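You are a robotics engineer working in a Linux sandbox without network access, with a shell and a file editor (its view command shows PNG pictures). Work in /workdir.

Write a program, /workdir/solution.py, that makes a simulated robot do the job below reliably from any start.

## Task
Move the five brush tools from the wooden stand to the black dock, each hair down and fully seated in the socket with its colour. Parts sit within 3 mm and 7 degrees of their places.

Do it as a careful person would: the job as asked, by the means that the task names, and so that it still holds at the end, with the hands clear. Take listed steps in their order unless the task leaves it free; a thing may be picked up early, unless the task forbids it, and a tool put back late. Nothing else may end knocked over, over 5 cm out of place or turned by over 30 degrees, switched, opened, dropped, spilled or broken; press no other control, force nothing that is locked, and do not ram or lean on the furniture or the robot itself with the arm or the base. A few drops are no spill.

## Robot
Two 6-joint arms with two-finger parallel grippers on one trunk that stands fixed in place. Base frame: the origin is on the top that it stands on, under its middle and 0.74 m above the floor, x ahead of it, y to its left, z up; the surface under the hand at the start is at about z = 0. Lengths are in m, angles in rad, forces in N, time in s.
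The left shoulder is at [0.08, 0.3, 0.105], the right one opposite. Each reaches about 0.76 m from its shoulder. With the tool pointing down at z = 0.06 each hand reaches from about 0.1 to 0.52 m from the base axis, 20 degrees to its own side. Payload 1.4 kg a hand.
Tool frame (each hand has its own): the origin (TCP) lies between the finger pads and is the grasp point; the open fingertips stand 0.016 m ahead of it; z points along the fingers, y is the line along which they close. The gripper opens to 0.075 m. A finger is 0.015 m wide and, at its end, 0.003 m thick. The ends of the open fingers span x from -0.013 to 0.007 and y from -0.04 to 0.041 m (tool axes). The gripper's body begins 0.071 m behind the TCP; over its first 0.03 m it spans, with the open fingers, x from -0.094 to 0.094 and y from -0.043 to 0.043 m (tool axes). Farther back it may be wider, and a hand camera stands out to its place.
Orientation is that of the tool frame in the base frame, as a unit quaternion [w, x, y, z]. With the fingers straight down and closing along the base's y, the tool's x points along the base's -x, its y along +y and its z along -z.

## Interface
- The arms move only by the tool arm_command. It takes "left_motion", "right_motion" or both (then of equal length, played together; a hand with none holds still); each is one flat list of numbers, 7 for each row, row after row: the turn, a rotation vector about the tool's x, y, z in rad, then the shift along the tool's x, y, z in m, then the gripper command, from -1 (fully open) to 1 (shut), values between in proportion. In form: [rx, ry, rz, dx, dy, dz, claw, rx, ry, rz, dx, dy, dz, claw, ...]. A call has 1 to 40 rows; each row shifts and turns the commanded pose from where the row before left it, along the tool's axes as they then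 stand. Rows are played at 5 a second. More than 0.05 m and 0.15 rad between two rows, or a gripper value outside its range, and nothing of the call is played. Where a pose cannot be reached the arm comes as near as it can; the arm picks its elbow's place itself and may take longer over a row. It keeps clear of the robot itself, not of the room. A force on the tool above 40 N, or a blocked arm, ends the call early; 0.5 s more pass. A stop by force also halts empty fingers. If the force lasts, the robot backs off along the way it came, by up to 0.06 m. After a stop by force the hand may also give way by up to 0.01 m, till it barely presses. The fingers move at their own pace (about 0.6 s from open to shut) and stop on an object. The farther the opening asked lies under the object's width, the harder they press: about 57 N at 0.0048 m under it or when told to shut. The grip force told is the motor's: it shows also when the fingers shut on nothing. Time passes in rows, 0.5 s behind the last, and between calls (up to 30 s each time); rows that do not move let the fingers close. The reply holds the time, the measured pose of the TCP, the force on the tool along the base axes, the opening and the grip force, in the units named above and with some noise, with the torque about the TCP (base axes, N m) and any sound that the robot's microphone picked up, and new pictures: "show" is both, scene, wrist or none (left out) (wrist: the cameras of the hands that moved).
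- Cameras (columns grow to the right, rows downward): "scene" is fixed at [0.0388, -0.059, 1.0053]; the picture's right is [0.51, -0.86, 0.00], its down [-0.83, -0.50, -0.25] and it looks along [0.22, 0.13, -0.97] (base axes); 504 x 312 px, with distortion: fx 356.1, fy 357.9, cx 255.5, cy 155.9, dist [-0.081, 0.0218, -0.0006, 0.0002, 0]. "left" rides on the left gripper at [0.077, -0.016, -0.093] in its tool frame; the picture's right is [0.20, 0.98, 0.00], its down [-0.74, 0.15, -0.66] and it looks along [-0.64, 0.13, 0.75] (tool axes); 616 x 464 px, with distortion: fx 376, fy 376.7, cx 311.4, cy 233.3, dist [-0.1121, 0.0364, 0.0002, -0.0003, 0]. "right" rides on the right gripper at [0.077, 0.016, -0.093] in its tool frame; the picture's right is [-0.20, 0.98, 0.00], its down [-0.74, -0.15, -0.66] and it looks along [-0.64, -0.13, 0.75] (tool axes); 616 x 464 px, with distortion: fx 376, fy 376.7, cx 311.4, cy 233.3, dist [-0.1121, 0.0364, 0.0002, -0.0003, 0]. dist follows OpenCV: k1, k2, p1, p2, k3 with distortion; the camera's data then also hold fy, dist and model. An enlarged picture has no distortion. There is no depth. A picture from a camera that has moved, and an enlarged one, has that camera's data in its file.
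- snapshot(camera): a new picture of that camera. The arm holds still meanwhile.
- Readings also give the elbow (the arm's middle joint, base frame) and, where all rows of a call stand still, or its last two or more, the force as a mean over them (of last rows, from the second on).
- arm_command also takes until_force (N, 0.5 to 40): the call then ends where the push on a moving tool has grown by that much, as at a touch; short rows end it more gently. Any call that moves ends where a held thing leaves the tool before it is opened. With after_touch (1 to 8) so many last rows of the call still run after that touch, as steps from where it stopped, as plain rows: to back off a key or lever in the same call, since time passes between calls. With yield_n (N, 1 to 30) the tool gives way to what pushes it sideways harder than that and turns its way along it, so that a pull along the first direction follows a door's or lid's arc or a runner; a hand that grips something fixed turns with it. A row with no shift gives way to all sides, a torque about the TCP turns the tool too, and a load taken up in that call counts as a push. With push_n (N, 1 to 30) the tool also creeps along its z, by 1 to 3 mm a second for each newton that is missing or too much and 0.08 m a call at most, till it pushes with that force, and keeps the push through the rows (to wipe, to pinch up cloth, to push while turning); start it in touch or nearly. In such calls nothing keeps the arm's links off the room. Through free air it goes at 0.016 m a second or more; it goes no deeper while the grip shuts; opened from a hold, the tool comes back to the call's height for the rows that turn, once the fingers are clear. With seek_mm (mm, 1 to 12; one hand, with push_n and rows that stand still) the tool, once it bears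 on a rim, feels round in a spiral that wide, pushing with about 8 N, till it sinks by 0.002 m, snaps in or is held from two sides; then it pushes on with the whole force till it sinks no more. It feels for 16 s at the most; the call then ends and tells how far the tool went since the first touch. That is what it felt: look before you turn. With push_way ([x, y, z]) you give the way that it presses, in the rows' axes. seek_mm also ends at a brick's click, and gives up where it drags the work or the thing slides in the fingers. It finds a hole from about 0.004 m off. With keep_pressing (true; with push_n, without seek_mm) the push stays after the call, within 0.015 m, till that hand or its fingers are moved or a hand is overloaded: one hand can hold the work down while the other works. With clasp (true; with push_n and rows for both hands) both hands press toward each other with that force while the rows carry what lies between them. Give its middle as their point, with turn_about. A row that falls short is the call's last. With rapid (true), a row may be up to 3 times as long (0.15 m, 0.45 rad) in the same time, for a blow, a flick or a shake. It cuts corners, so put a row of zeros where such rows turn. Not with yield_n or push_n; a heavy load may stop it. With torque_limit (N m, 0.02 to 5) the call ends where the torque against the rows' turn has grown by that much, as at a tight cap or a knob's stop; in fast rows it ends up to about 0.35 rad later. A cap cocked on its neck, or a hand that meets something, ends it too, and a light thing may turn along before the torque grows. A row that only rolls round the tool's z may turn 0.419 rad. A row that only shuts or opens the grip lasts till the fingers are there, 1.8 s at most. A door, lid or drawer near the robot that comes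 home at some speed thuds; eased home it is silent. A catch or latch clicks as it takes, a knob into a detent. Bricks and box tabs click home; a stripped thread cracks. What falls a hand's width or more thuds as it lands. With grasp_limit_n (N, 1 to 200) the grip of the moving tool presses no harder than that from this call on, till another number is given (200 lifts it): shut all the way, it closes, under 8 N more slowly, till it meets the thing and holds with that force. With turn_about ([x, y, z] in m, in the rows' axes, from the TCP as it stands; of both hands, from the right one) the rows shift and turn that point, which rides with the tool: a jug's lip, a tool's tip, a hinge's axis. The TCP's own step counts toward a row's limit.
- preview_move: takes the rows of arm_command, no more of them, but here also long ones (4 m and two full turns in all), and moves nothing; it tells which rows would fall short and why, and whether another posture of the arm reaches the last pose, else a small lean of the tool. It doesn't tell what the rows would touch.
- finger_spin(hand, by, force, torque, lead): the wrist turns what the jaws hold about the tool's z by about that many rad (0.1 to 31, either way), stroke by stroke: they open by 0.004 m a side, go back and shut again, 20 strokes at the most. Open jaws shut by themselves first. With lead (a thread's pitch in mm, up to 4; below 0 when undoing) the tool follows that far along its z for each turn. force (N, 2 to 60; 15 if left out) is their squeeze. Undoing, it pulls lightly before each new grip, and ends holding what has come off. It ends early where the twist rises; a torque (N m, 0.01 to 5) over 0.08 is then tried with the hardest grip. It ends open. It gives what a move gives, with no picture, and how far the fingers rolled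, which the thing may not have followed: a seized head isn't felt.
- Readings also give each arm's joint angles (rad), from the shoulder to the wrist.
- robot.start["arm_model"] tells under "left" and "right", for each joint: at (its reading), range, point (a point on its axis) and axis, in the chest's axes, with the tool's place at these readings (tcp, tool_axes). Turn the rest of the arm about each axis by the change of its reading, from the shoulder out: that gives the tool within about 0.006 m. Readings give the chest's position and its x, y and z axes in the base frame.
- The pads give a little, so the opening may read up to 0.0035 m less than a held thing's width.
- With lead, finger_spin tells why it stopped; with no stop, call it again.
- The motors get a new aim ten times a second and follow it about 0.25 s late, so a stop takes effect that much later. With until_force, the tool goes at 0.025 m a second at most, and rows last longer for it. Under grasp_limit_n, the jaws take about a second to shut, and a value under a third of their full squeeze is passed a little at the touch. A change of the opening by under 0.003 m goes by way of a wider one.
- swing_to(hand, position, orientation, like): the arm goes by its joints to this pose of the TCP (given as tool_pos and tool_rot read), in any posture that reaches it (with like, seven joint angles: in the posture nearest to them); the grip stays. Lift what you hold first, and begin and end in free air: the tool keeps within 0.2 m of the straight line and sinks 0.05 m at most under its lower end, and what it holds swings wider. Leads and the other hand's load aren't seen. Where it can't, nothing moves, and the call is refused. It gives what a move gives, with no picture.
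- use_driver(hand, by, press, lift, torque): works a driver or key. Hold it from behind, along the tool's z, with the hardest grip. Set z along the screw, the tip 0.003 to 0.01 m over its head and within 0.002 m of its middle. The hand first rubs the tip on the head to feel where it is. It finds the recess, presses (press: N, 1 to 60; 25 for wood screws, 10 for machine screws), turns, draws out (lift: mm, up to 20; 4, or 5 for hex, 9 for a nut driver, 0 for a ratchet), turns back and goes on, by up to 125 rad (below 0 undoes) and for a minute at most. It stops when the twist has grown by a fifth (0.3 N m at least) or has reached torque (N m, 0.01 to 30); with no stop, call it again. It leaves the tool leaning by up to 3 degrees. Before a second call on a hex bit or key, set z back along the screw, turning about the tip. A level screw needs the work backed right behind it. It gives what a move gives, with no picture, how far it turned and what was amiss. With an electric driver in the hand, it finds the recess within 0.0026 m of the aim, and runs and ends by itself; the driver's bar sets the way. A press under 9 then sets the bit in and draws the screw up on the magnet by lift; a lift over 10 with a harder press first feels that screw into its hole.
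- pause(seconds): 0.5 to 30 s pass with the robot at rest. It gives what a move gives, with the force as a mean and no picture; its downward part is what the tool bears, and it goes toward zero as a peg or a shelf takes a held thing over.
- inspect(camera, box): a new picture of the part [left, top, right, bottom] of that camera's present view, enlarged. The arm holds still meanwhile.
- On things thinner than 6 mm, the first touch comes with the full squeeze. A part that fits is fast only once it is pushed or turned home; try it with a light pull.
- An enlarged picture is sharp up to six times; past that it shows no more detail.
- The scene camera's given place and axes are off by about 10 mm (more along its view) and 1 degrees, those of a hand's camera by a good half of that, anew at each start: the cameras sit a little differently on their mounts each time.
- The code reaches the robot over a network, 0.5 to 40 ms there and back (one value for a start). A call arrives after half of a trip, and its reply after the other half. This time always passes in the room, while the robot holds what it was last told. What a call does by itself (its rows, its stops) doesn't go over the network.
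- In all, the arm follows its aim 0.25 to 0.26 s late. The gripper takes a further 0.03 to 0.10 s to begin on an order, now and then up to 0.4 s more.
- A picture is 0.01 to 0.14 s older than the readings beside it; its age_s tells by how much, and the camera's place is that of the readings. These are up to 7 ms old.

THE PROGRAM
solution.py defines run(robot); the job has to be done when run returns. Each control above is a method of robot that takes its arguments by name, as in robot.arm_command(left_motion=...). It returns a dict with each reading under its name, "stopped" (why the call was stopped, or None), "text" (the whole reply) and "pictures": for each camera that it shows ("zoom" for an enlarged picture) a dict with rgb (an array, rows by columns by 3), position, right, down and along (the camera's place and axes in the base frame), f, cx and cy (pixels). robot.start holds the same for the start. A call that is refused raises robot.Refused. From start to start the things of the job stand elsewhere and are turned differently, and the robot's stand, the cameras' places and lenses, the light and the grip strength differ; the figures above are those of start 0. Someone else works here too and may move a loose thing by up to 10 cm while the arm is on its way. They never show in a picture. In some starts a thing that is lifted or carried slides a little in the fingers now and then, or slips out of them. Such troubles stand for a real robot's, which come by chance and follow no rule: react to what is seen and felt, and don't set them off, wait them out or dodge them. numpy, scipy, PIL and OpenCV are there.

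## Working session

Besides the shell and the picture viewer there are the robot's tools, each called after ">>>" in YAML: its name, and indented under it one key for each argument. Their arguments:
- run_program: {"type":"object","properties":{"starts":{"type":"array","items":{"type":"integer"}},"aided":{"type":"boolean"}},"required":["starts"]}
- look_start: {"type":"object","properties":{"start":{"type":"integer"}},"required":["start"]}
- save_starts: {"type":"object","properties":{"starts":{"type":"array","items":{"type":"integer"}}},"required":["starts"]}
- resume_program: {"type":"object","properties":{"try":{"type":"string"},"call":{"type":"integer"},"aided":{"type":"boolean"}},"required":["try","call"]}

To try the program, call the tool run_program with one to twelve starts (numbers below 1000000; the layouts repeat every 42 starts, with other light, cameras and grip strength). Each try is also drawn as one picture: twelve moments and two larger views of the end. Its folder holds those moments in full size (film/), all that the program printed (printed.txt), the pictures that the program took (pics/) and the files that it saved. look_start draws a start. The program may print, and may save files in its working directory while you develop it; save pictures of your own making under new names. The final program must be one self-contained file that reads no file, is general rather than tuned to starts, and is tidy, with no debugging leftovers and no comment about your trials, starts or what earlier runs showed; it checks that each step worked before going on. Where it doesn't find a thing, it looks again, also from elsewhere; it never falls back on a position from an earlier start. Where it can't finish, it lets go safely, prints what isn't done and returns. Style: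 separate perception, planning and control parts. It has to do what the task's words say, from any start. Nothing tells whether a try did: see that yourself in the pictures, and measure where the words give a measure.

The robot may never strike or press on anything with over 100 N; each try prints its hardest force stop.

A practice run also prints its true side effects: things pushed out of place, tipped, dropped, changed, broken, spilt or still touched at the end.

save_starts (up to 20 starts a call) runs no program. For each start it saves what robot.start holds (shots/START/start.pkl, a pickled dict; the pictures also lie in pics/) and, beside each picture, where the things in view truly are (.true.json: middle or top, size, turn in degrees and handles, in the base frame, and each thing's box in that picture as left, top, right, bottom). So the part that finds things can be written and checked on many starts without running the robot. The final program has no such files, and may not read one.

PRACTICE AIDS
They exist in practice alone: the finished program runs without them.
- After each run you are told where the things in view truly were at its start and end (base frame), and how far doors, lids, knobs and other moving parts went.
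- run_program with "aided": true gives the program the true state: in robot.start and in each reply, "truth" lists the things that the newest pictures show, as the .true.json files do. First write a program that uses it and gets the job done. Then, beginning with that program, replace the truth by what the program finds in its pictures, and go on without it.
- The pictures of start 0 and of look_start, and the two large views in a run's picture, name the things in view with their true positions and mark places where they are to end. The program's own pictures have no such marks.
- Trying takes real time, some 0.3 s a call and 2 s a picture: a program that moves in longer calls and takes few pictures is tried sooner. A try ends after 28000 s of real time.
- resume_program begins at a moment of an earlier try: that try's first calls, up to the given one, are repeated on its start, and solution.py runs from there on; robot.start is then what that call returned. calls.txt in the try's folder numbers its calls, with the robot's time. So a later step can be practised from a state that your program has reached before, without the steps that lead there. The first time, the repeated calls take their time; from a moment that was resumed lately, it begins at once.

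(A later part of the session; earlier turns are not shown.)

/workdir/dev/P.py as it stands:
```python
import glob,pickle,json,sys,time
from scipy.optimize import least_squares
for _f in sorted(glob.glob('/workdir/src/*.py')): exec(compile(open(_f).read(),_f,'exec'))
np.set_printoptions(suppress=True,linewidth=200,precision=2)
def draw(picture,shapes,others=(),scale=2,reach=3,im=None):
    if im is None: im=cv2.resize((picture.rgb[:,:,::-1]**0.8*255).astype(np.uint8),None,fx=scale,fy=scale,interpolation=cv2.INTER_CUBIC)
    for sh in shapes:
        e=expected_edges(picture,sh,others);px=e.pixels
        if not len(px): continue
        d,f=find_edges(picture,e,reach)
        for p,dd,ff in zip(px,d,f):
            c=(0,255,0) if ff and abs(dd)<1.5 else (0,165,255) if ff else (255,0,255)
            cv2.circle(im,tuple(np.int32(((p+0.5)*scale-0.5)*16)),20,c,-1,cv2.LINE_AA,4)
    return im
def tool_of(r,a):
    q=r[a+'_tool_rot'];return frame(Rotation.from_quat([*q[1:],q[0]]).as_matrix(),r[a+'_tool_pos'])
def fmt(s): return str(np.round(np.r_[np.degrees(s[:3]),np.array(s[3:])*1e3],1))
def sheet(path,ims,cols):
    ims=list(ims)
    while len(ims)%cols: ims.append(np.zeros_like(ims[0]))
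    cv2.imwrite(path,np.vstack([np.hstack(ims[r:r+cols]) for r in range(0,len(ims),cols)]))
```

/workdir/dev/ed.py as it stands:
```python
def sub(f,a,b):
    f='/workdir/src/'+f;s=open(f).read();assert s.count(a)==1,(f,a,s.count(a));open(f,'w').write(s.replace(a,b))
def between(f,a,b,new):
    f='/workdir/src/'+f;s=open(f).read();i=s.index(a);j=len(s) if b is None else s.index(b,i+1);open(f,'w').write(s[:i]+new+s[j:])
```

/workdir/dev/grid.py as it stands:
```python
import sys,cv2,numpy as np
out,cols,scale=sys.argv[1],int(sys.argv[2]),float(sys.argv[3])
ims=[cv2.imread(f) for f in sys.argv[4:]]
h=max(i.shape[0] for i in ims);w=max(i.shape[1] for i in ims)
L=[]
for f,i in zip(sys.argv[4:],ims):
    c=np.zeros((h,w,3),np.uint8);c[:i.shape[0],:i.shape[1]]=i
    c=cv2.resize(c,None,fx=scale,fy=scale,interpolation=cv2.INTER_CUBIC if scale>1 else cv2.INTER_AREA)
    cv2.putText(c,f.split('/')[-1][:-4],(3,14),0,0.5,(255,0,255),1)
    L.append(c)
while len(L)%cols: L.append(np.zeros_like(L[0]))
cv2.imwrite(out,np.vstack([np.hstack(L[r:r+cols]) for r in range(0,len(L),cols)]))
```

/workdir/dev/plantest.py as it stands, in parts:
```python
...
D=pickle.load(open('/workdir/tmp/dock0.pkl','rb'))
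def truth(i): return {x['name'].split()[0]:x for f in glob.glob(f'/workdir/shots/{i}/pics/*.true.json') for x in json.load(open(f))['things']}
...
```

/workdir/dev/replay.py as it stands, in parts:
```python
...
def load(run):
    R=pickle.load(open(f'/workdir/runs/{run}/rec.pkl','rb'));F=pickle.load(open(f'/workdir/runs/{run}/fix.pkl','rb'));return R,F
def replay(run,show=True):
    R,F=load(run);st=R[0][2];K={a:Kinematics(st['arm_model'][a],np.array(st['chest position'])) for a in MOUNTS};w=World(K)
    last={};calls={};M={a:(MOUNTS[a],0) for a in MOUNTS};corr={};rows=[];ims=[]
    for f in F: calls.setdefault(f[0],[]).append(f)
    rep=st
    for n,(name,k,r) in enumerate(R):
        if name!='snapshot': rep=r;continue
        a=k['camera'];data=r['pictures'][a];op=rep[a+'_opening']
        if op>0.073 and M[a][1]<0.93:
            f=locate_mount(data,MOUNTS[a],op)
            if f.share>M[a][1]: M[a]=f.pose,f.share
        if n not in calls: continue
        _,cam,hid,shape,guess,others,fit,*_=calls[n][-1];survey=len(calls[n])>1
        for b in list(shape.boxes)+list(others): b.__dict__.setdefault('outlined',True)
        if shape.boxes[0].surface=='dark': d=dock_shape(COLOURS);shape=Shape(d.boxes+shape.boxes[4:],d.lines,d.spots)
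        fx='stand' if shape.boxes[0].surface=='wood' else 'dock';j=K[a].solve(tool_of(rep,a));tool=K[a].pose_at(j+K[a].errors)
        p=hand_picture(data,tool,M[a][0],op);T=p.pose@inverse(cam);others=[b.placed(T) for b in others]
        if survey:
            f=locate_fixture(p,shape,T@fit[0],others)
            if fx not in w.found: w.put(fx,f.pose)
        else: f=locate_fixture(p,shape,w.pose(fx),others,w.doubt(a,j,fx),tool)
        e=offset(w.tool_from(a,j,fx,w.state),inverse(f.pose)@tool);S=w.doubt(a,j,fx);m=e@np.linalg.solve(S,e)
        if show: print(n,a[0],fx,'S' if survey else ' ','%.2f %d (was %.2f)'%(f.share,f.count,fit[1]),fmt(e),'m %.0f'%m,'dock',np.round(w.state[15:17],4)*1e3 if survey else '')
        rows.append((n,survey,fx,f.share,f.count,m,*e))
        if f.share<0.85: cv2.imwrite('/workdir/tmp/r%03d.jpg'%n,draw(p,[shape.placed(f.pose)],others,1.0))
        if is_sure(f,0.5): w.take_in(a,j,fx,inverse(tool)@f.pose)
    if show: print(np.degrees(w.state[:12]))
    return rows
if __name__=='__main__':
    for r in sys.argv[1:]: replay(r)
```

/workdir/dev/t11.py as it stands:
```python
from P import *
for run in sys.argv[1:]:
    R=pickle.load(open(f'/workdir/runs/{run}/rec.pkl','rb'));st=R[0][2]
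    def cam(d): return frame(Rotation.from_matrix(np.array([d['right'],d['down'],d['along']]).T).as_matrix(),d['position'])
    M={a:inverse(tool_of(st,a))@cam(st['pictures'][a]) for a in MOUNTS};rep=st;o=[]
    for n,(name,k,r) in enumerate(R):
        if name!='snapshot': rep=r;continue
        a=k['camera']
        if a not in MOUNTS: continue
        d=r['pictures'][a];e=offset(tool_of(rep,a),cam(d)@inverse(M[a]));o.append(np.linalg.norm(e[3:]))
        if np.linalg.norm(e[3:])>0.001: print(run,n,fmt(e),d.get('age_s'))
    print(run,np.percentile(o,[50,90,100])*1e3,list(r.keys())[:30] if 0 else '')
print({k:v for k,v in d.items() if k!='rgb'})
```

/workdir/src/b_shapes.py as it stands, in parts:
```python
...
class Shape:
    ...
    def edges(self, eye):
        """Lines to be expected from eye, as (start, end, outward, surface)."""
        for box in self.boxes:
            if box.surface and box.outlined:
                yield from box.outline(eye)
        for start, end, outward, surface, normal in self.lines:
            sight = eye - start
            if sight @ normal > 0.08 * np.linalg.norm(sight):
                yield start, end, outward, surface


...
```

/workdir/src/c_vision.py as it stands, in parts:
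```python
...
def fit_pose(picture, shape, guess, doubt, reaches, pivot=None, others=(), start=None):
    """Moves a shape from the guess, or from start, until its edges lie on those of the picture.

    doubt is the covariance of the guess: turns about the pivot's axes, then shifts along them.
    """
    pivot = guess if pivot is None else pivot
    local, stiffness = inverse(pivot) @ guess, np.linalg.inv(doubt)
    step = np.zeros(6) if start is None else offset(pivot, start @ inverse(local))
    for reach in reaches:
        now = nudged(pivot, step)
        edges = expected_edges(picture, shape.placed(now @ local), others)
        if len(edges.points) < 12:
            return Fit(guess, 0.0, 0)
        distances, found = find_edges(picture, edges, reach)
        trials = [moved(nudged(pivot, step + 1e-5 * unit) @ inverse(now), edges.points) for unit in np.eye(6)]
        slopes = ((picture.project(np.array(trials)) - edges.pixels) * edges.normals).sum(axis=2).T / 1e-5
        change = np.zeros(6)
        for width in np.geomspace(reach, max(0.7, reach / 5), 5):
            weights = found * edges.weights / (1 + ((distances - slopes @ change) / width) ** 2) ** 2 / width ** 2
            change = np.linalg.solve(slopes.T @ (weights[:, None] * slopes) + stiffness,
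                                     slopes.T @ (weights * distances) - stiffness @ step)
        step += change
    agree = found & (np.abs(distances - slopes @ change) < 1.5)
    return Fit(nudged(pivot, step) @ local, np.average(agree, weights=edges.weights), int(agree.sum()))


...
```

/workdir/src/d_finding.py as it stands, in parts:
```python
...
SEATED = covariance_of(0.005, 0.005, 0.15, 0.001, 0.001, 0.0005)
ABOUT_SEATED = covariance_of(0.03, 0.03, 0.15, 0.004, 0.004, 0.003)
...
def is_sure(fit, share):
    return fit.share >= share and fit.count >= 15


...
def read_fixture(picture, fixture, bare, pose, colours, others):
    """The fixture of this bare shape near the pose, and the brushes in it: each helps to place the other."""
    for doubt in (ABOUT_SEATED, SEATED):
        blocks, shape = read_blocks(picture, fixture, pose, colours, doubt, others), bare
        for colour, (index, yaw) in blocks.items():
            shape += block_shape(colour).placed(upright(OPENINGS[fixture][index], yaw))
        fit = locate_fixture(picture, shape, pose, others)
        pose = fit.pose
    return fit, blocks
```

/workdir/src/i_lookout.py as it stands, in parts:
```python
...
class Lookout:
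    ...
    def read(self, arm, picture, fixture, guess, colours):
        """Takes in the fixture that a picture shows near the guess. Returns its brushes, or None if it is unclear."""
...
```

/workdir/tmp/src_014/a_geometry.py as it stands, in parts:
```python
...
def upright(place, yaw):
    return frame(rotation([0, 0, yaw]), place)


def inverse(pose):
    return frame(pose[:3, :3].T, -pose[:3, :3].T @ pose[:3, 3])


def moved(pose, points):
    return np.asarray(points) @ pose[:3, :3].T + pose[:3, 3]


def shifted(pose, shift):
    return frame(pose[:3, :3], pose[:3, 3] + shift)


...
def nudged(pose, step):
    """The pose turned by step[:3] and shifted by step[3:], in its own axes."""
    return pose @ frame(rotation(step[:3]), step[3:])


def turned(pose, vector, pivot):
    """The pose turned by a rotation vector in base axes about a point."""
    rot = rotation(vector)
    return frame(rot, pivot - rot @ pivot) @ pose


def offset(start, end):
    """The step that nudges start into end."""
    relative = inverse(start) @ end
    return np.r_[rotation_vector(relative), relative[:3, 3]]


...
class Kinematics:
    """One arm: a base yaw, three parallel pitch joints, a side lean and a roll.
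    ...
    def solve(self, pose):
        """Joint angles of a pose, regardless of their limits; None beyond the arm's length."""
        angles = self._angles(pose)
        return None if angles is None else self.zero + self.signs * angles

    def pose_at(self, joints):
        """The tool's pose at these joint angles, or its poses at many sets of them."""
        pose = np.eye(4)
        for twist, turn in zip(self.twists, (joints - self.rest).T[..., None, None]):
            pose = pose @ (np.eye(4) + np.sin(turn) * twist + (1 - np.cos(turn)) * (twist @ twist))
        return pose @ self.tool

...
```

```bash
cd /workdir/dev; python3 - <<'E'
from ed import *
sub('d_finding.py','for doubt in (ABOUT_SEATED, SEATED):','for doubt in (ABOUT_SEATED, ABOUT_SEATED, SEATED):')
E
python3 - <<'E'
from P import *
R=pickle.load(open('/workdir/runs/015_start7/rec.pkl','rb'));st=R[0][2];K=Kinematics(st['arm_model']['left'],np.array(st['chest position']))
for n in(2,4,5,7,8,10):
    r=R[n][2]
    if 'left_tool_pos' in r: print(n,r['left_joint angles'],K.solve(tool_of(r,'left')),r['left_tool_pos'])
E
cat > t13.py <<'E'
import replay
from P import *
from multiprocessing import Pool
def one(run): return run,replay.replay(run,False)
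if __name__=='__main__':
    runs=[d.split('/')[-1] for p in sys.argv[1:] for d in sorted(glob.glob('/workdir/runs/'+p))];A=[]
    for run,rows in Pool(2).map(one,runs):
        for r in rows:
            A.append(r[3:])
            if r[3]<0.72 or r[5]>16: print(run,*r[:3],'%.2f %d m %.0f'%r[3:6],fmt(np.array(r[6:])))
    A=np.array(A);print(len(A),np.percentile(A[:,0],[1,5,25,50]),np.percentile(A[:,2],[50,90,99]))
E
sed -i "s/    if show: print(np.degrees(w.state\[:12\]))/    print(run,np.round(np.degrees(w.state[:12]),1))/; s/if f.share<0.85: cv2.imwrite('\/workdir\/tmp\/r%03d.jpg'%n/if f.share<0.72: cv2.imwrite('\/workdir\/tmp\/r%s_%03d.jpg'%(run.split('start')[1],n)/" replay.py; rm -f ../tmp/r*.jpg; time python3 t13.py '015*'
```

```text
2 [0.195, -0.817, 0.0, 1.857, 1.365, 0.963, 1.656] [ 0.19 -0.82  1.86  1.36  0.96  1.66] [0.168, 0.1453, 0.3266]
4 [1.576, -0.946, 0.0, 2.203, 1.183, 2.15, -1.593] [ 1.58 -0.95  2.2   1.18  2.15 -1.59] [0.1871, 0.1563, 0.2487]
5 [1.791, -1.038, 0.0, 2.384, 1.222, 2.445, -1.894] [ 1.79 -1.04  2.39  1.22  2.44 -1.9 ] [0.1865, 0.1584, 0.2348]
7 [0.08, -0.74, 0.0, 2.012, 1.182, 1.079, 1.297] [ 0.08 -0.74  2.01  1.18  1.08  1.29] [0.2266, 0.1704, 0.2669]
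8 [-0.168, -0.841, 0.0, 2.206, 1.129, 0.749, 1.737] [-0.17 -0.84  2.21  1.13  0.75  1.74] [0.2336, 0.1757, 0.2702]
10 [0.63, -0.248, 0.0, 1.642, 1.299, 1.29, 0.644] [ 0.63 -0.25  1.64  1.3   1.29  0.64] [0.2217, 0.0932, 0.2437]
015_start1 [ 0.2 -0.  -0.3  0.3 -0.3  0.4  0.1  0.2 -0.1  1.1  1.7 -3.5]
015_start11 [-0.  -0.2  0.6  0.5  0.5 -1.5  0.   0.2  0.5  0.8 -0.9 -1.6]
015_start12 [-0.6  0.8 -0.6  1.7  0.8 -1.3  0.5  0.2 -0.  -0.8  0.3 -2. ]
015_start7 [ 2.7  1.1 -1.2 -4.1  0.9 -0.6 -2.2  0.4  0.2  1.5  1.8 -0.5]
015_start10 [ 1.   0.8 -0.9 -0.5 -2.5 -0.1 -2.9  0.2  0.7  3.6 -0.3 -1.1]
015_start14 [ 1.1  0.6 -0.7 -3.   2.7  0.2 -0.4  0.6 -0.6 -1.2  1.5  0.5]
015_start8 [-0.   0.6 -0.2  0.7  0.6 -2.  -1.1 -0.   0.2  0.4 -1.   2. ]
015_start9 [ 0.9 -0.6 -0.2  0.1  0.7 -2.5 -1.1  0.7  0.1  1.7 -1.4 -5. ]
015_start10 115 False dock 0.68 199 m 1 [-0.2  0.   0.1  2.1 -0.9 -0.3]
015_start10 132 False dock 0.70 107 m 3 [-0.1  0.   0.1  0.5  3.6  0.4]
015_start14 148 False dock 0.66 195 m 1 [-0.1  0.4  0.  -0.8 -0.3  0.3]
015_start7 6 True stand 0.21 34 m 0 [-0.1 -0.1 -0.2 -0.1 -0.7  0.4]
015_start7 18 False stand 0.12 16 m 7 [  1.6  -0.6   2.3  -2.8 -19.9  -1.5]
015_start7 22 False stand 0.22 50 m 7 [  1.3   0.2   1.1  -1.  -22.1  -2.3]
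015_start7 31 False stand 0.32 76 m 12 [ -0.6  -1.6   1.6 -24.6   4.6   8.4]
015_start7 35 False stand 0.15 34 m 5 [ -1.   -2.    2.8 -14.7   7.7   1.6]
015_start7 64 False dock 0.91 104 m 29 [  1.    1.    0.5   0.7 -32.6   9.3]
015_start7 101 False dock 0.71 135 m 1 [ 0.2  0.2 -0.   1.8 -0.4 -0.8]
015_start7 107 False stand 0.71 152 m 3 [-0.   0.4 -0.   2.7 -1.6  1.5]
015_start8 98 False dock 0.70 130 m 1 [-0.1  0.1  0.   1.7  1.1 -0.6]
015_start8 120 False dock 0.61 208 m 1 [ 0.4 -0.4  0.1  0.5 -0.1 -0.8]
015_start8 123 True dock 0.86 217 m 35 [-0.9 -0.5 -0.7  5.8 -6.2 -7.4]
015_start9 12 False stand 0.61 182 m 9 [ -1.4   3.   -4.4   1.6 -14.8   5.8]
015_start9 18 False stand 0.52 109 m 2 [ 0.1  0.7 -0.1  1.9 -0.1  0.8]
015_start9 27 False stand 0.49 144 m 1 [ 0.3  0.2 -0.2  0.4 -0.3  0.8]
015_start9 72 False stand 0.69 174 m 1 [ 0.1  0.2 -0.3  1.   0.2  1.6]
015_start9 92 False stand 0.50 81 m 1 [-0.1  0.3 -0.2  1.6  0.7  0.7]
230 [0.22 0.68 0.81 0.88] [ 1.12  4.6  12.31]
real	1m31.972s
user	2m31.470s
sys	0m6.039s
```

```bash
cd /workdir/dev; sed -i "s/            if fx not in w.found: w.put(fx,f.pose)/            if fx not in w.found and f.share>0.75: w.put(fx,f.pose)\n            if fx not in w.found: continue/" replay.py; python3 t11.py 015_start7 | head -5; grep -E "^\[(27|92|72) .*fixture" ../runs/015_start9/dbg.txt; cd ..; python3 dev/grid.py tmp/g.png 3 0.9 tmp/r9_0{12,18,27,92}.jpg tmp/r14_148.jpg tmp/r10_115.jpg
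```

```text
015_start7 3 [ 0.  -0.1  0.1 -0.2  1.  -0.3] 0.023
015_start7 6 [ 0.3  0.1  0.  -1.2  0.4 -0.4] 0.016
015_start7 9 [ 0.1 -0.   0.  -0.5  0.8 -0.6] 0.042
015_start7 27 [ 0.3  0.1 -0.  -0.8  0.5 -0.7] 0.029
015_start7 44 [-0.1  0.   0.2  0.3 -1.   0. ] 0.027
[27 88]   fixture 0.81 229 [-0.2  0.8 -0.1  0.3 -1.3  0.3]
[72 156]   fixture 0.82 230 [-0.3  0.1 -0.1  1.5 -0.5 -0.7]
[92 188]   fixture 0.90 163 [-0.   0.6 -0.5 -0.7  1.   2. ]
```

View /workdir/tmp/g.png

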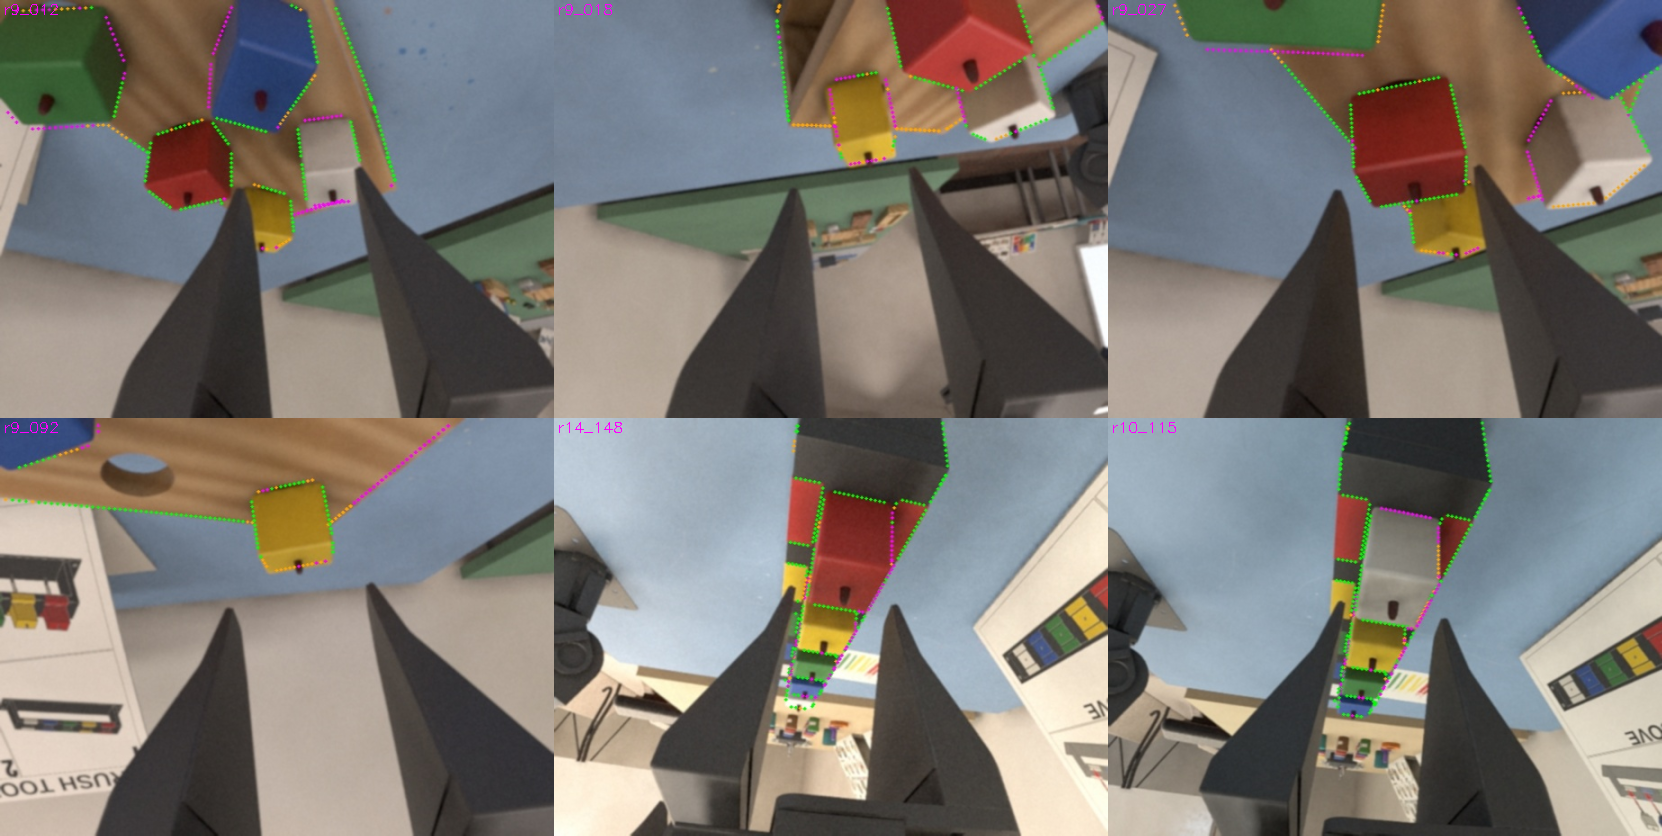

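```bash
cd /workdir/dev; python3 - <<'E'
from ed import *
sub('c_vision.py','/ width) ** 2) ** 2 / width ** 2','/ width) ** 2) ** 2 / (0.7 * width)')
sub('b_shapes.py','sight @ normal > 0.08 *','sight @ normal > 0.15 *')
E
sed -i 's/if is_sure(f,0.5): w.take_in/if is_sure(f,0.62): w.take_in/' replay.py;rm -f ../tmp/r*.jpg; python3 t13.py '015*' | grep -v "\] *$" ;  python3 t13.py '015*[97]' | grep False;python3 t12.py 4; python3 t4.py
```

```text
015_start7 18 False stand 0.93 173 m 30 [ -0.3   1.3  -3.6 -15.8 -25.3  11.9]
015_start7 31 False stand 0.94 263 m 20 [  0.   -1.1   0.6 -28.3   2.7   8.6]
015_start7 54 False stand 0.86 183 m 28 [  0.9   0.4   0.5  19.8 -16.9 -17.8]
015_start7 64 False dock 0.89 104 m 26 [  1.1   0.5   0.5   0.3 -33.5   4.3]
015_start9 18 False stand 0.69 163 m 3 [ 0.2  1.   0.4  1.2 -0.7 -0.1]
015_start9 90 False dock 0.72 112 m 2 [-0.2  0.2  0.3  1.4  0.6 -1.4]
015_start9 130 False dock 0.71 124 m 1 [-0.3  0.2 -0.1  0.7  0.8 -1.1]
87 ok 87 yaw err [0. 1. 3. 3.] t 1.0942528735632187
[ 0.96  0.08  0.04  0.02  0.32 -0.23 -0.66] [0.03 0.24 0.23 0.43 3.09 3.06 6.25] [  0.87  -0.45  -0.5   -0.9   -6.78  -7.37 -13.22] [ 1.    0.51  0.54  0.95  5.89  6.22 17.83]
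```

```bash
cd /workdir/dev; python3 replay.py 015_start7 | cut -c1-120 | head -32; python3 t13.py '015_start1[024]' '015_start8' | grep -v "^015_start[0-9]* \["
```

```text
6 l stand S 0.84 154 (was 0.21) [ -4.5   5.1  -3.7  13.8  -9.3 -30.4] m 11 dock [0. 0.]
9 l stand S 0.91 199 (was 0.61) [ 1.3  0.4 -3.6 -3.3 -6.2 -6.1] m 32 dock [0. 0.]
11 l stand S 0.80 225 (was 0.81) [ 0.1  1.2 -1.5 -1.9  1.8  5. ] m 12 dock [0. 0.]
16 r dock S 1.00 358 (was 1.00) [ 1.4 -0.8  0.7 -3.8  0.1  8.1] m 1 dock [ 328.7 -291.5]
18 r stand   0.93 173 (was 0.81) [ -0.3   1.3  -3.6 -15.8 -25.3  11.9] m 30 dock 
22 r stand   0.92 185 (was 0.60) [ 0.3  0.1 -0.5  1.   1.8  2.6] m 2 dock 
27 l stand S 0.95 323 (was 0.95) [  1.5  -1.7   2.3 -26.3  -2.2 -14.8] m 47 dock [ 320.5 -292.2]
31 r stand   0.94 263 (was 0.78) [  0.   -1.1   0.6 -28.3   2.7   8.6] m 20 dock 
35 r stand   0.91 212 (was 0.91) [-0.1 -0.6  0.  -1.7  0.6 -1.1] m 2 dock 
41 r dock   1.00 61 (was 0.98) [-0.3 -0.1  0.3  1.2  2.  -0.1] m 1 dock 
44 r dock   0.76 105 (was 0.76) [-0.5  0.1  0.5  0.3  1.8 -0.5] m 2 dock 
51 r dock   0.96 202 (was 0.95) [-0.6  0.6  0.3  0.   1.5 -0.8] m 3 dock 
54 l stand   0.86 183 (was 0.86) [  0.9   0.4   0.5  19.8 -16.9 -17.8] m 28 dock 
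58 l stand   0.76 193 (was 0.74) [0.  0.2 0.2 2.3 0.6 1.2] m 2 dock 
64 l dock   0.89 104 (was 0.91) [  1.1   0.5   0.5   0.3 -33.5   4.3] m 26 dock 
68 l dock   0.81 138 (was 0.75) [ 0.1  0.7  0.1  2.9 -2.9 -0.2] m 4 dock 
77 l dock   0.81 161 (was 0.81) [-0.2  0.6 -0.   2.1  0.2 -1.9] m 3 dock 
80 r stand   1.00 311 (was 1.00) [ 0.3 -0.1 -0.6 -5.6 -5.3  1.8] m 6 dock 
84 r stand   0.85 200 (was 0.85) [ 0.2 -0.  -0.4 -1.8 -1.1  0.3] m 1 dock 
90 r dock   0.95 75 (was 0.94) [-0.1  0.   0.2  2.1  1.8 -0.9] m 2 dock 
93 r dock   0.82 106 (was 0.80) [ 0.2  0.   0.1  1.7  1.4 -2. ] m 2 dock 
101 r dock   0.74 140 (was 0.73) [ 0.2 -0.1  0.   2.1  1.  -1.5] m 2 dock 
103 r stand   0.98 212 (was 0.99) [-0.   0.6 -0.1  2.9 -1.2 -0.6] m 3 dock 
107 r stand   0.93 216 (was 0.93) [-0.1  0.8 -0.2  2.2 -0.7  0.7] m 3 dock 
114 r dock   0.94 84 (was 0.94) [-0.4  0.3  0.   2.5  2.6  0.4] m 3 dock 
117 r dock   0.85 93 (was 0.89) [-0.3 -0.   0.4  0.9  2.9 -0.2] m 3 dock 
124 r dock   0.82 120 (was 0.82) [-0.2  0.2  0.1  1.6  2.2 -1.2] m 2 dock 
126 r stand   0.86 201 (was 0.86) [ 0.4  0.3 -0.1  0.7 -0.7 -0.4] m 1 dock 
129 r stand   0.92 253 (was 0.91) [ 0.3  0.3 -0.1  0.4 -1.8  0.4] m 1 dock 
135 r dock   0.72 82 (was 0.72) [-0.2  0.2  0.2  1.7  1.1 -0.1] m 1 dock 
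139 r dock   0.85 109 (was 0.86) [-0.   0.3 -0.1  0.7  1.7 -0.3] m 1 dock 
145 r dock   0.78 177 (was 0.80) [-0.1  0.4  0.1 -0.3  1.  -0.5] m 1 dock 
015_start10 115 False dock 0.68 189 m 2 [-0.2  0.1  0.1  2.1 -1.  -0.5]
015_start14 148 False dock 0.67 193 m 1 [-0.1  0.4  0.  -0.7 -0.3 -0. ]
015_start8 98 False dock 0.70 126 m 1 [-0.1  0.1 -0.   1.8  1.3 -0.9]
015_start8 120 False dock 0.63 213 m 2 [ 0.4 -0.5  0.1  0.5 -0.2 -0.7]
015_start8 123 True dock 0.86 217 m 34 [-0.9 -0.5 -0.7  5.8 -6.1 -7.4]
131 [0.67 0.75 0.85 0.89] [ 1.22  3.58 10.45]
```

```bash
cd /workdir/dev; python3 - <<'E'
s=open('replay.py').read()
s=s.replace("        if is_sure(f,0.62): w.take_in","        if is_sure(f,0.75): SIG.append((a,j,fx,inverse(tool)@f.pose,survey,op,n))\n        if is_sure(f,0.62): w.take_in")
s=s.replace("    last={};","    SIG=[];last={};").replace("    return rows","    pickle.dump(SIG,open(f'/workdir/tmp/sig_{run}.pkl','wb'))\n    return rows")
open('replay.py','w').write(s)
E
python3 t13.py '015*' '014*' >/dev/null; cat > t14.py <<'E'
from plantest import *
from scipy.optimize import least_squares
def torque(K,j):
    """Rough gravity moment about each joint's axis, per unit of the masses along the arm."""
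    T=np.eye(4);ax=[];pt=[]
    for k in range(6):
        ax.append(T[:3,:3]@K.axes[k]);pt.append(moved(T,K.points[k]));t=j[k]-K.rest[k];T=T@(np.eye(4)+np.sin(t)*K.twists[k]+(1-np.cos(t))*K.twists[k]@K.twists[k])
    tool=T@K.tool;ms=[(2,0.8,pt[2]),(3,0.7,pt[3]),(4,0.4,pt[4]),(6,0.8,moved(tool,(0,0,-0.11)))]
    return np.array([sum(m*np.cross(p-pt[k],(0,0,-9.8))@ax[k] for i,m,p in ms if i>k) for k in range(6)])
mode=sys.argv[1];ALL=[];RES=[]
for f in sorted(glob.glob('/workdir/tmp/sig_*.pkl')):
    i=int(f.split('start')[1][:-4]);SIG=pickle.load(open(f,'rb'));t=truth(i)['drying'];st=pickle.load(open(f'/workdir/shots/{i}/start.pkl','rb'))
    K={a:Kinematics(st['arm_model'][a],np.array(st['chest position'])) for a in MOUNTS}
    dx=0.275 if D[i][1]<0.3 else 0.325;dy={1:-.29,7:-.29,9:-.29,11:-.24,4:-.087}.get(i,-.19)
    if len(SIG)<10: continue
    tq=[torque(K[s[0]],s[1]) for s in SIG];N={'off':6,'grav':12,'mount':12,'all':18}[mode]
    def res(x,raw=False):
        P={'stand':upright((*t['centre'][:2],TOP),np.radians(t['yaw'])+x[0]),'dock':upright((dx,dy,TOP),-math.pi/2)};o=[]
        for (a,j,fx,seen,sv,op,n),q in zip(SIG,tq):
            e=x[1:].reshape(2,N)[int(a=='right')];jj=j+e[:6]
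            if mode in('grav','all'): jj=jj+e[6:12]*q*[1,.1,.2,1,1,1]
            T=K[a].pose_at(jj)
            if mode in('mount','all'): T=nudged(T,e[-6:]*[.3,.3,.3,.1,.1,.1])
            o.append(offset(T,P[fx]@inverse(seen)))
        o=np.array(o)
        return o if raw else np.r_[(o/([.009]*3+[.002]*3)).ravel(),x[0]/.005,x[1:]/.06]
    x=least_squares(res,np.zeros(1+2*N),loss='soft_l1').x;r=res(x,True);sv=np.array([s[4] for s in SIG])
    rms=lambda v:'%.2f %.1f'%(np.degrees(np.sqrt((v[:,:3]**2).mean())),1e3*np.sqrt((v[:,3:]**2).mean()))
    print(i,'close',rms(r[~sv]),'survey',rms(r[sv]),np.round(np.degrees(x[1:].reshape(2,N)),1).tolist())
E
python3 t14.py off; python3 t14.py grav;  python3 t14.py mount | cut -c1-40
```

```text
4 close 0.42 3.5 survey 0.80 6.5 [[1.5, -1.5, 1.9, -2.6, 1.8, 0.4], [1.0, -2.7, 1.5, -2.6, -0.7, 2.1]]
1 close 0.16 1.8 survey 0.44 1.2 [[0.2, -0.4, -0.2, 0.5, 0.1, 1.0], [0.6, 0.7, -0.6, 1.0, 1.5, -3.7]]
10 close 0.29 3.3 survey 0.52 7.1 [[-0.4, -1.1, 1.9, -1.5, -2.2, 0.9], [-1.5, 2.3, -1.5, 3.5, -0.7, -2.0]]
12 close 0.29 1.0 survey 0.39 1.7 [[-0.4, 1.2, -1.1, 2.0, 0.6, -1.8], [0.4, -0.4, 0.6, -0.6, 0.5, -1.4]]
14 close 0.31 3.0 survey 0.57 6.1 [[2.0, -2.0, 2.9, -3.9, 3.2, 1.4], [1.1, -0.9, 0.7, -0.8, 1.8, 1.4]]
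7 close 0.42 3.9 survey 1.12 9.4 [[2.5, -1.0, 1.1, -4.2, 2.1, 0.9], [0.3, 1.5, -1.0, 1.9, 1.9, -0.8]]
8 close 0.19 1.2 survey 0.58 3.1 [[0.2, 0.3, 0.2, 0.5, 0.8, -1.4], [-0.9, -0.2, 0.3, 0.5, -1.0, 1.8]]
9 close 0.33 2.9 survey 0.36 3.6 [[1.7, -0.4, -0.2, -0.7, 1.6, -1.4], [-1.0, 1.8, -1.0, 1.8, -1.5, -5.7]]
4 close 0.41 2.3 survey 0.59 5.3 [[1.6, -3.2, 3.2, -2.3, 1.8, 0.5, 0.0, 2.5, -1.4, -0.3, -0.7, -0.3], [1.0, -3.8, 1.2, -2.6, -0.4, 2.4, -0.0, 4.3, 0.2, -0.2, 0.0, -0.5]]
1 close 0.16 1.8 survey 0.39 1.0 [[0.2, -0.3, -0.1, 0.4, 0.1, 1.0, -0.0, -0.1, -0.1, 0.2, 0.0, -0.1], [0.6, 0.7, 0.5, 1.0, 1.5, -3.7, -0.0, 0.0, -1.1, -0.1, 0.4, 0.6]]
10 close 0.37 2.5 survey 0.66 6.6 [[-0.4, -3.4, 3.1, -1.8, -2.2, 0.8, -0.0, 2.7, -1.0, 0.9, 0.5, -2.3], [-1.4, 3.2, 0.1, 2.3, -0.6, -1.9, -0.0, -1.3, -1.7, 2.5, -1.1, 1.9]]
12 close 0.27 0.9 survey 0.13 1.1 [[-0.4, 1.3, -0.1, 1.5, 0.6, -1.9, -0.0, -0.2, -1.1, 1.4, -0.9, 0.2], [0.4, -0.9, -1.0, -0.8, 0.5, -1.3, -0.0, 0.8, 1.7, 0.3, 0.1, 1.2]]
14 close 0.39 1.8 survey 0.46 3.5 [[2.0, -3.7, 0.8, -3.1, 3.1, 1.3, -0.0, 2.3, 1.8, -1.5, -1.3, -4.4], [1.1, -1.9, -1.3, -0.8, 1.8, 1.4, -0.0, 1.6, 2.2, -0.2, 0.1, -0.1]]
7 close 0.54 2.7 survey 0.96 9.0 [[2.2, -3.4, -1.0, -3.6, 1.8, 0.2, -0.0, 2.7, 1.9, 0.8, 0.2, -5.5], [0.3, 1.5, -2.4, 1.5, 2.1, -0.8, -0.0, -0.0, 1.5, 1.2, -1.2, 1.4]]
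8 close 0.17 1.1 survey 0.44 1.9 [[0.3, -0.3, -0.4, 0.7, 0.9, -1.3, 0.0, 0.8, 0.6, -0.6, -1.1, 0.1], [-0.9, -0.7, -1.1, 0.3, -1.0, 1.8, 0.0, 1.0, 1.5, 0.8, -0.1, 1.4]]
9 close 0.32 2.8 survey 0.48 3.6 [[1.6, -0.4, -0.1, -0.4, 1.3, -1.5, -0.0, -0.0, -0.1, -0.3, 0.5, 0.2], [-1.0, 1.9, -1.5, 1.7, -1.3, -5.6, -0.0, -0.1, 0.4, 0.5, -1.5, 1.8]]
4 close 0.41 3.1 survey 0.79 4.5 [[1.5, 
1 close 0.16 1.6 survey 0.38 1.3 [[0.1, 
10 close 0.25 3.2 survey 0.50 6.4 [[-0.5
12 close 0.16 0.8 survey 0.55 1.6 [[-0.4
14 close 0.25 2.2 survey 0.83 3.6 [[2.3,
7 close 0.28 1.8 survey 1.38 5.4 [[3.5, 
8 close 0.16 0.9 survey 0.54 2.7 [[0.5, 
9 close 0.30 2.4 survey 0.44 4.0 [[1.1, 
```

```bash
cd /workdir/dev; python3 - <<'E'
s=open('t14.py').read()
s=s.replace("'all':18}","'all':18,'base':9,'base6':12,'link':9}").replace("            o.append(offset(T,P","""            if mode=='base': T=shifted(T,e[6:9]*.2)
            if mode=='base6': T=shifted(turned(T,e[9:12]*.3,K[a].base),e[6:9]*.2)
            o.append(offset(T,P""").replace("np.round(np.degrees(x[1:].reshape(2,N)),1).tolist()","np.round(x[1:].reshape(2,N)*np.array([57.3]*6+[200]*3+[17]*9)[:N],1).tolist()")
open('t14.py','w').write(s)
E
python3 t14.py base;python3 t14.py base6 | cut -c1-40
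```

```text
4 close 0.29 1.6 survey 0.63 1.2 [[0.5, 0.4, -2.2, -0.7, 1.6, -0.2, -12.0, -1.2, -7.9], [-0.2, 0.3, -0.5, -3.3, -0.7, 1.3, -17.7, -1.3, -0.3]]
1 close 0.16 0.8 survey 0.44 0.8 [[-0.1, -0.3, -0.1, 0.3, -0.1, 0.7, -1.5, -0.5, 0.9], [0.7, -0.0, -0.3, 1.5, 1.6, -3.6, 4.1, 2.6, -1.6]]
10 close 0.24 1.0 survey 0.22 0.8 [[-0.8, 1.3, -2.3, 0.1, -2.3, 0.6, -10.0, 4.2, -3.4], [-0.1, 0.2, -0.9, 5.2, -0.4, -0.9, 15.5, -2.4, -7.0]]
12 close 0.22 0.8 survey 0.24 0.5 [[-0.2, 0.8, -1.7, 2.9, 0.6, -1.6, 3.0, -0.4, -4.6], [-0.3, 0.1, -0.6, -0.1, 0.3, -2.0, -4.2, 2.7, -2.6]]
14 close 0.22 0.9 survey 0.16 0.9 [[0.3, 0.5, -1.4, -2.1, 2.7, -0.0, -16.1, -2.3, -3.1], [0.2, 0.4, -0.8, -0.8, 1.5, 0.5, -8.7, 1.7, -1.4]]
7 close 0.32 1.0 survey 1.23 2.6 [[-0.3, 1.6, -1.6, -4.2, 1.1, -0.6, -28.1, -0.3, 0.3], [0.9, 0.4, -0.8, 3.0, 2.0, -0.5, 7.8, 1.1, -4.9]]
8 close 0.22 0.8 survey 0.51 2.0 [[-0.5, 0.9, -0.1, 0.2, 0.7, -2.0, -6.2, -0.5, 2.0], [-0.5, 0.2, -1.4, 1.8, -1.0, 2.1, 0.5, -2.4, -6.0]]
9 close 0.29 1.3 survey 0.46 1.0 [[0.9, -0.4, -0.3, -0.4, 1.2, -2.0, -0.7, -1.9, -0.2], [-0.5, 0.6, -1.6, 3.9, -1.3, -5.2, 8.8, 3.0, -7.8]]
4 close 0.22 1.1 survey 0.54 1.3 [[0.4, 
1 close 0.13 0.7 survey 0.42 0.9 [[-0.1,
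10 close 0.16 0.8 survey 0.26 0.7 [[-0.8
12 close 0.18 0.8 survey 0.22 0.6 [[-0.1
14 close 0.13 0.7 survey 0.24 0.9 [[0.3,
7 close 0.19 0.8 survey 1.20 2.6 [[-0.2,
8 close 0.16 0.7 survey 0.51 1.6 [[-0.3,
9 close 0.18 1.0 survey 0.33 0.8 [[0.8, 
```

```bash
cd /workdir/dev; grep -n "errors" ../src/*.py | cut -c1-150; cat vp.py; python3 t14.py base6 | cut -c40-
```

```text
../src/a_geometry.py:88:    The joints truly stand off their readings by self.errors.
../src/a_geometry.py:111:        self.errors = np.zeros(6)
../src/a_geometry.py:146:        return self.pose_at(self.solve(pose) - self.errors)
../src/a_geometry.py:153:        joints -= self.errors
../src/e_world.py:10:    the errors of the arms' joint readings.
../src/e_world.py:16:    PLAY = covariance_of(0.009, 0.009, 0.009, 0.002, 0.002, 0.002)  # what the joints' errors leave unexplained
../src/e_world.py:93:            kinematics.errors = self.state[self.PARTS[arm]].copy()
../src/g_paths.py:73:    low, high = kinematics.low + kinematics.errors + room, kinematics.high + kinematics.errors - room
../src/h_arm.py:33:        return self.correction @ self.kinematics.pose_at(self.joints + self.kinematics.errors)
from plantest import *
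def show(K,side,pts,dist,n=2):
    t0=time.time();pic=hand_picture(s['pictures'][side],np.eye(4),MOUNTS[side],0.075);o=[]
    for p in itertools.islice(viewpoints(K,copy.copy(pic),pts,FINGERTIPS),n):
        pic.pose=p@MOUNTS[side];r=pic.eye-pts.mean(0);o.append('%.2f/%2.0f/%s/q6 %4.1f'%(pic.shows(pic.project(pts)).mean(),np.degrees(np.arccos(r[2]/np.linalg.norm(r))),p[:3,3],K.solve(p)[5]))
    return ' '.join(o)
w,d=world_of(0)
for dist in(0.36,): print(dist,show(w.kinematics['left'],'left',half_table(w.kinematics['left']),dist,4))
for i in range(0,42,3):
    w,d=world_of(i);t0=time.time()
    print(i,'stand',show(w.kinematics['left'],'left',fixture_points('stand',w.pose('stand')),0.28),'| dock',show(w.kinematics['right'],'right',fixture_points('dock',w.pose('dock')),0.29),'%.1f'%(time.time()-t0))
 0.3, -0.7, -1.7, 1.1, -0.1, -9.3, 0.1, -4.0, 0.3, -0.8, -0.0], [0.0, 0.6, -0.1, -3.4, -0.8, 1.7, -14.6, -2.4, -0.5, -0.1, -0.9, -0.0]]
, -0.2, -0.1, 0.3, -0.1, 0.7, -1.4, -0.5, 0.9, 0.0, -0.0, 0.0], [0.6, 0.1, -0.1, 1.4, 1.4, -3.5, 5.0, 2.3, -1.2, -0.1, -0.4, 0.1]]
8, 1.0, -0.7, -0.9, -2.9, 0.8, -7.2, 5.9, -0.3, 0.3, -0.7, 0.1], [-0.0, 0.5, -0.5, 5.0, -0.5, -0.7, 17.5, -2.8, -6.6, 0.1, -0.6, -0.0]]
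1, 0.8, -0.7, 2.3, 0.3, -1.5, 5.3, 0.4, -2.8, 0.0, -0.6, 0.0], [-0.2, 0.3, -0.2, -0.3, 0.2, -1.8, -2.6, 2.1, -2.0, -0.1, -0.5, -0.0]]
, 0.6, -0.6, -2.6, 2.4, 0.1, -14.1, -1.5, -1.6, 0.1, -0.6, -0.0], [0.1, 0.5, -0.1, -1.1, 1.1, 0.7, -6.1, 1.0, -0.0, -0.1, -0.7, 0.0]]
, 1.5, -1.2, -4.4, 0.7, -0.1, -24.7, 0.9, 0.6, 0.3, -0.8, 0.0], [0.8, 0.6, 0.2, 2.3, 1.6, -0.4, 10.1, 0.3, -2.6, -0.1, -0.9, 0.1]]
, 0.9, -0.2, 0.4, 0.0, -1.6, -2.3, 1.6, 1.1, 0.4, -0.7, 0.0], [-0.5, 0.2, -1.1, 1.7, -1.2, 2.2, 1.9, -3.1, -5.7, -0.2, -0.4, -0.0]]
 -0.3, -0.3, -0.4, 1.0, -1.9, -0.3, -0.9, -0.2, 0.2, -0.1, -0.1], [-0.5, 0.4, -0.4, 3.1, -1.9, -5.1, 11.1, 1.6, -4.7, -0.4, -0.7, -0.0]]
```

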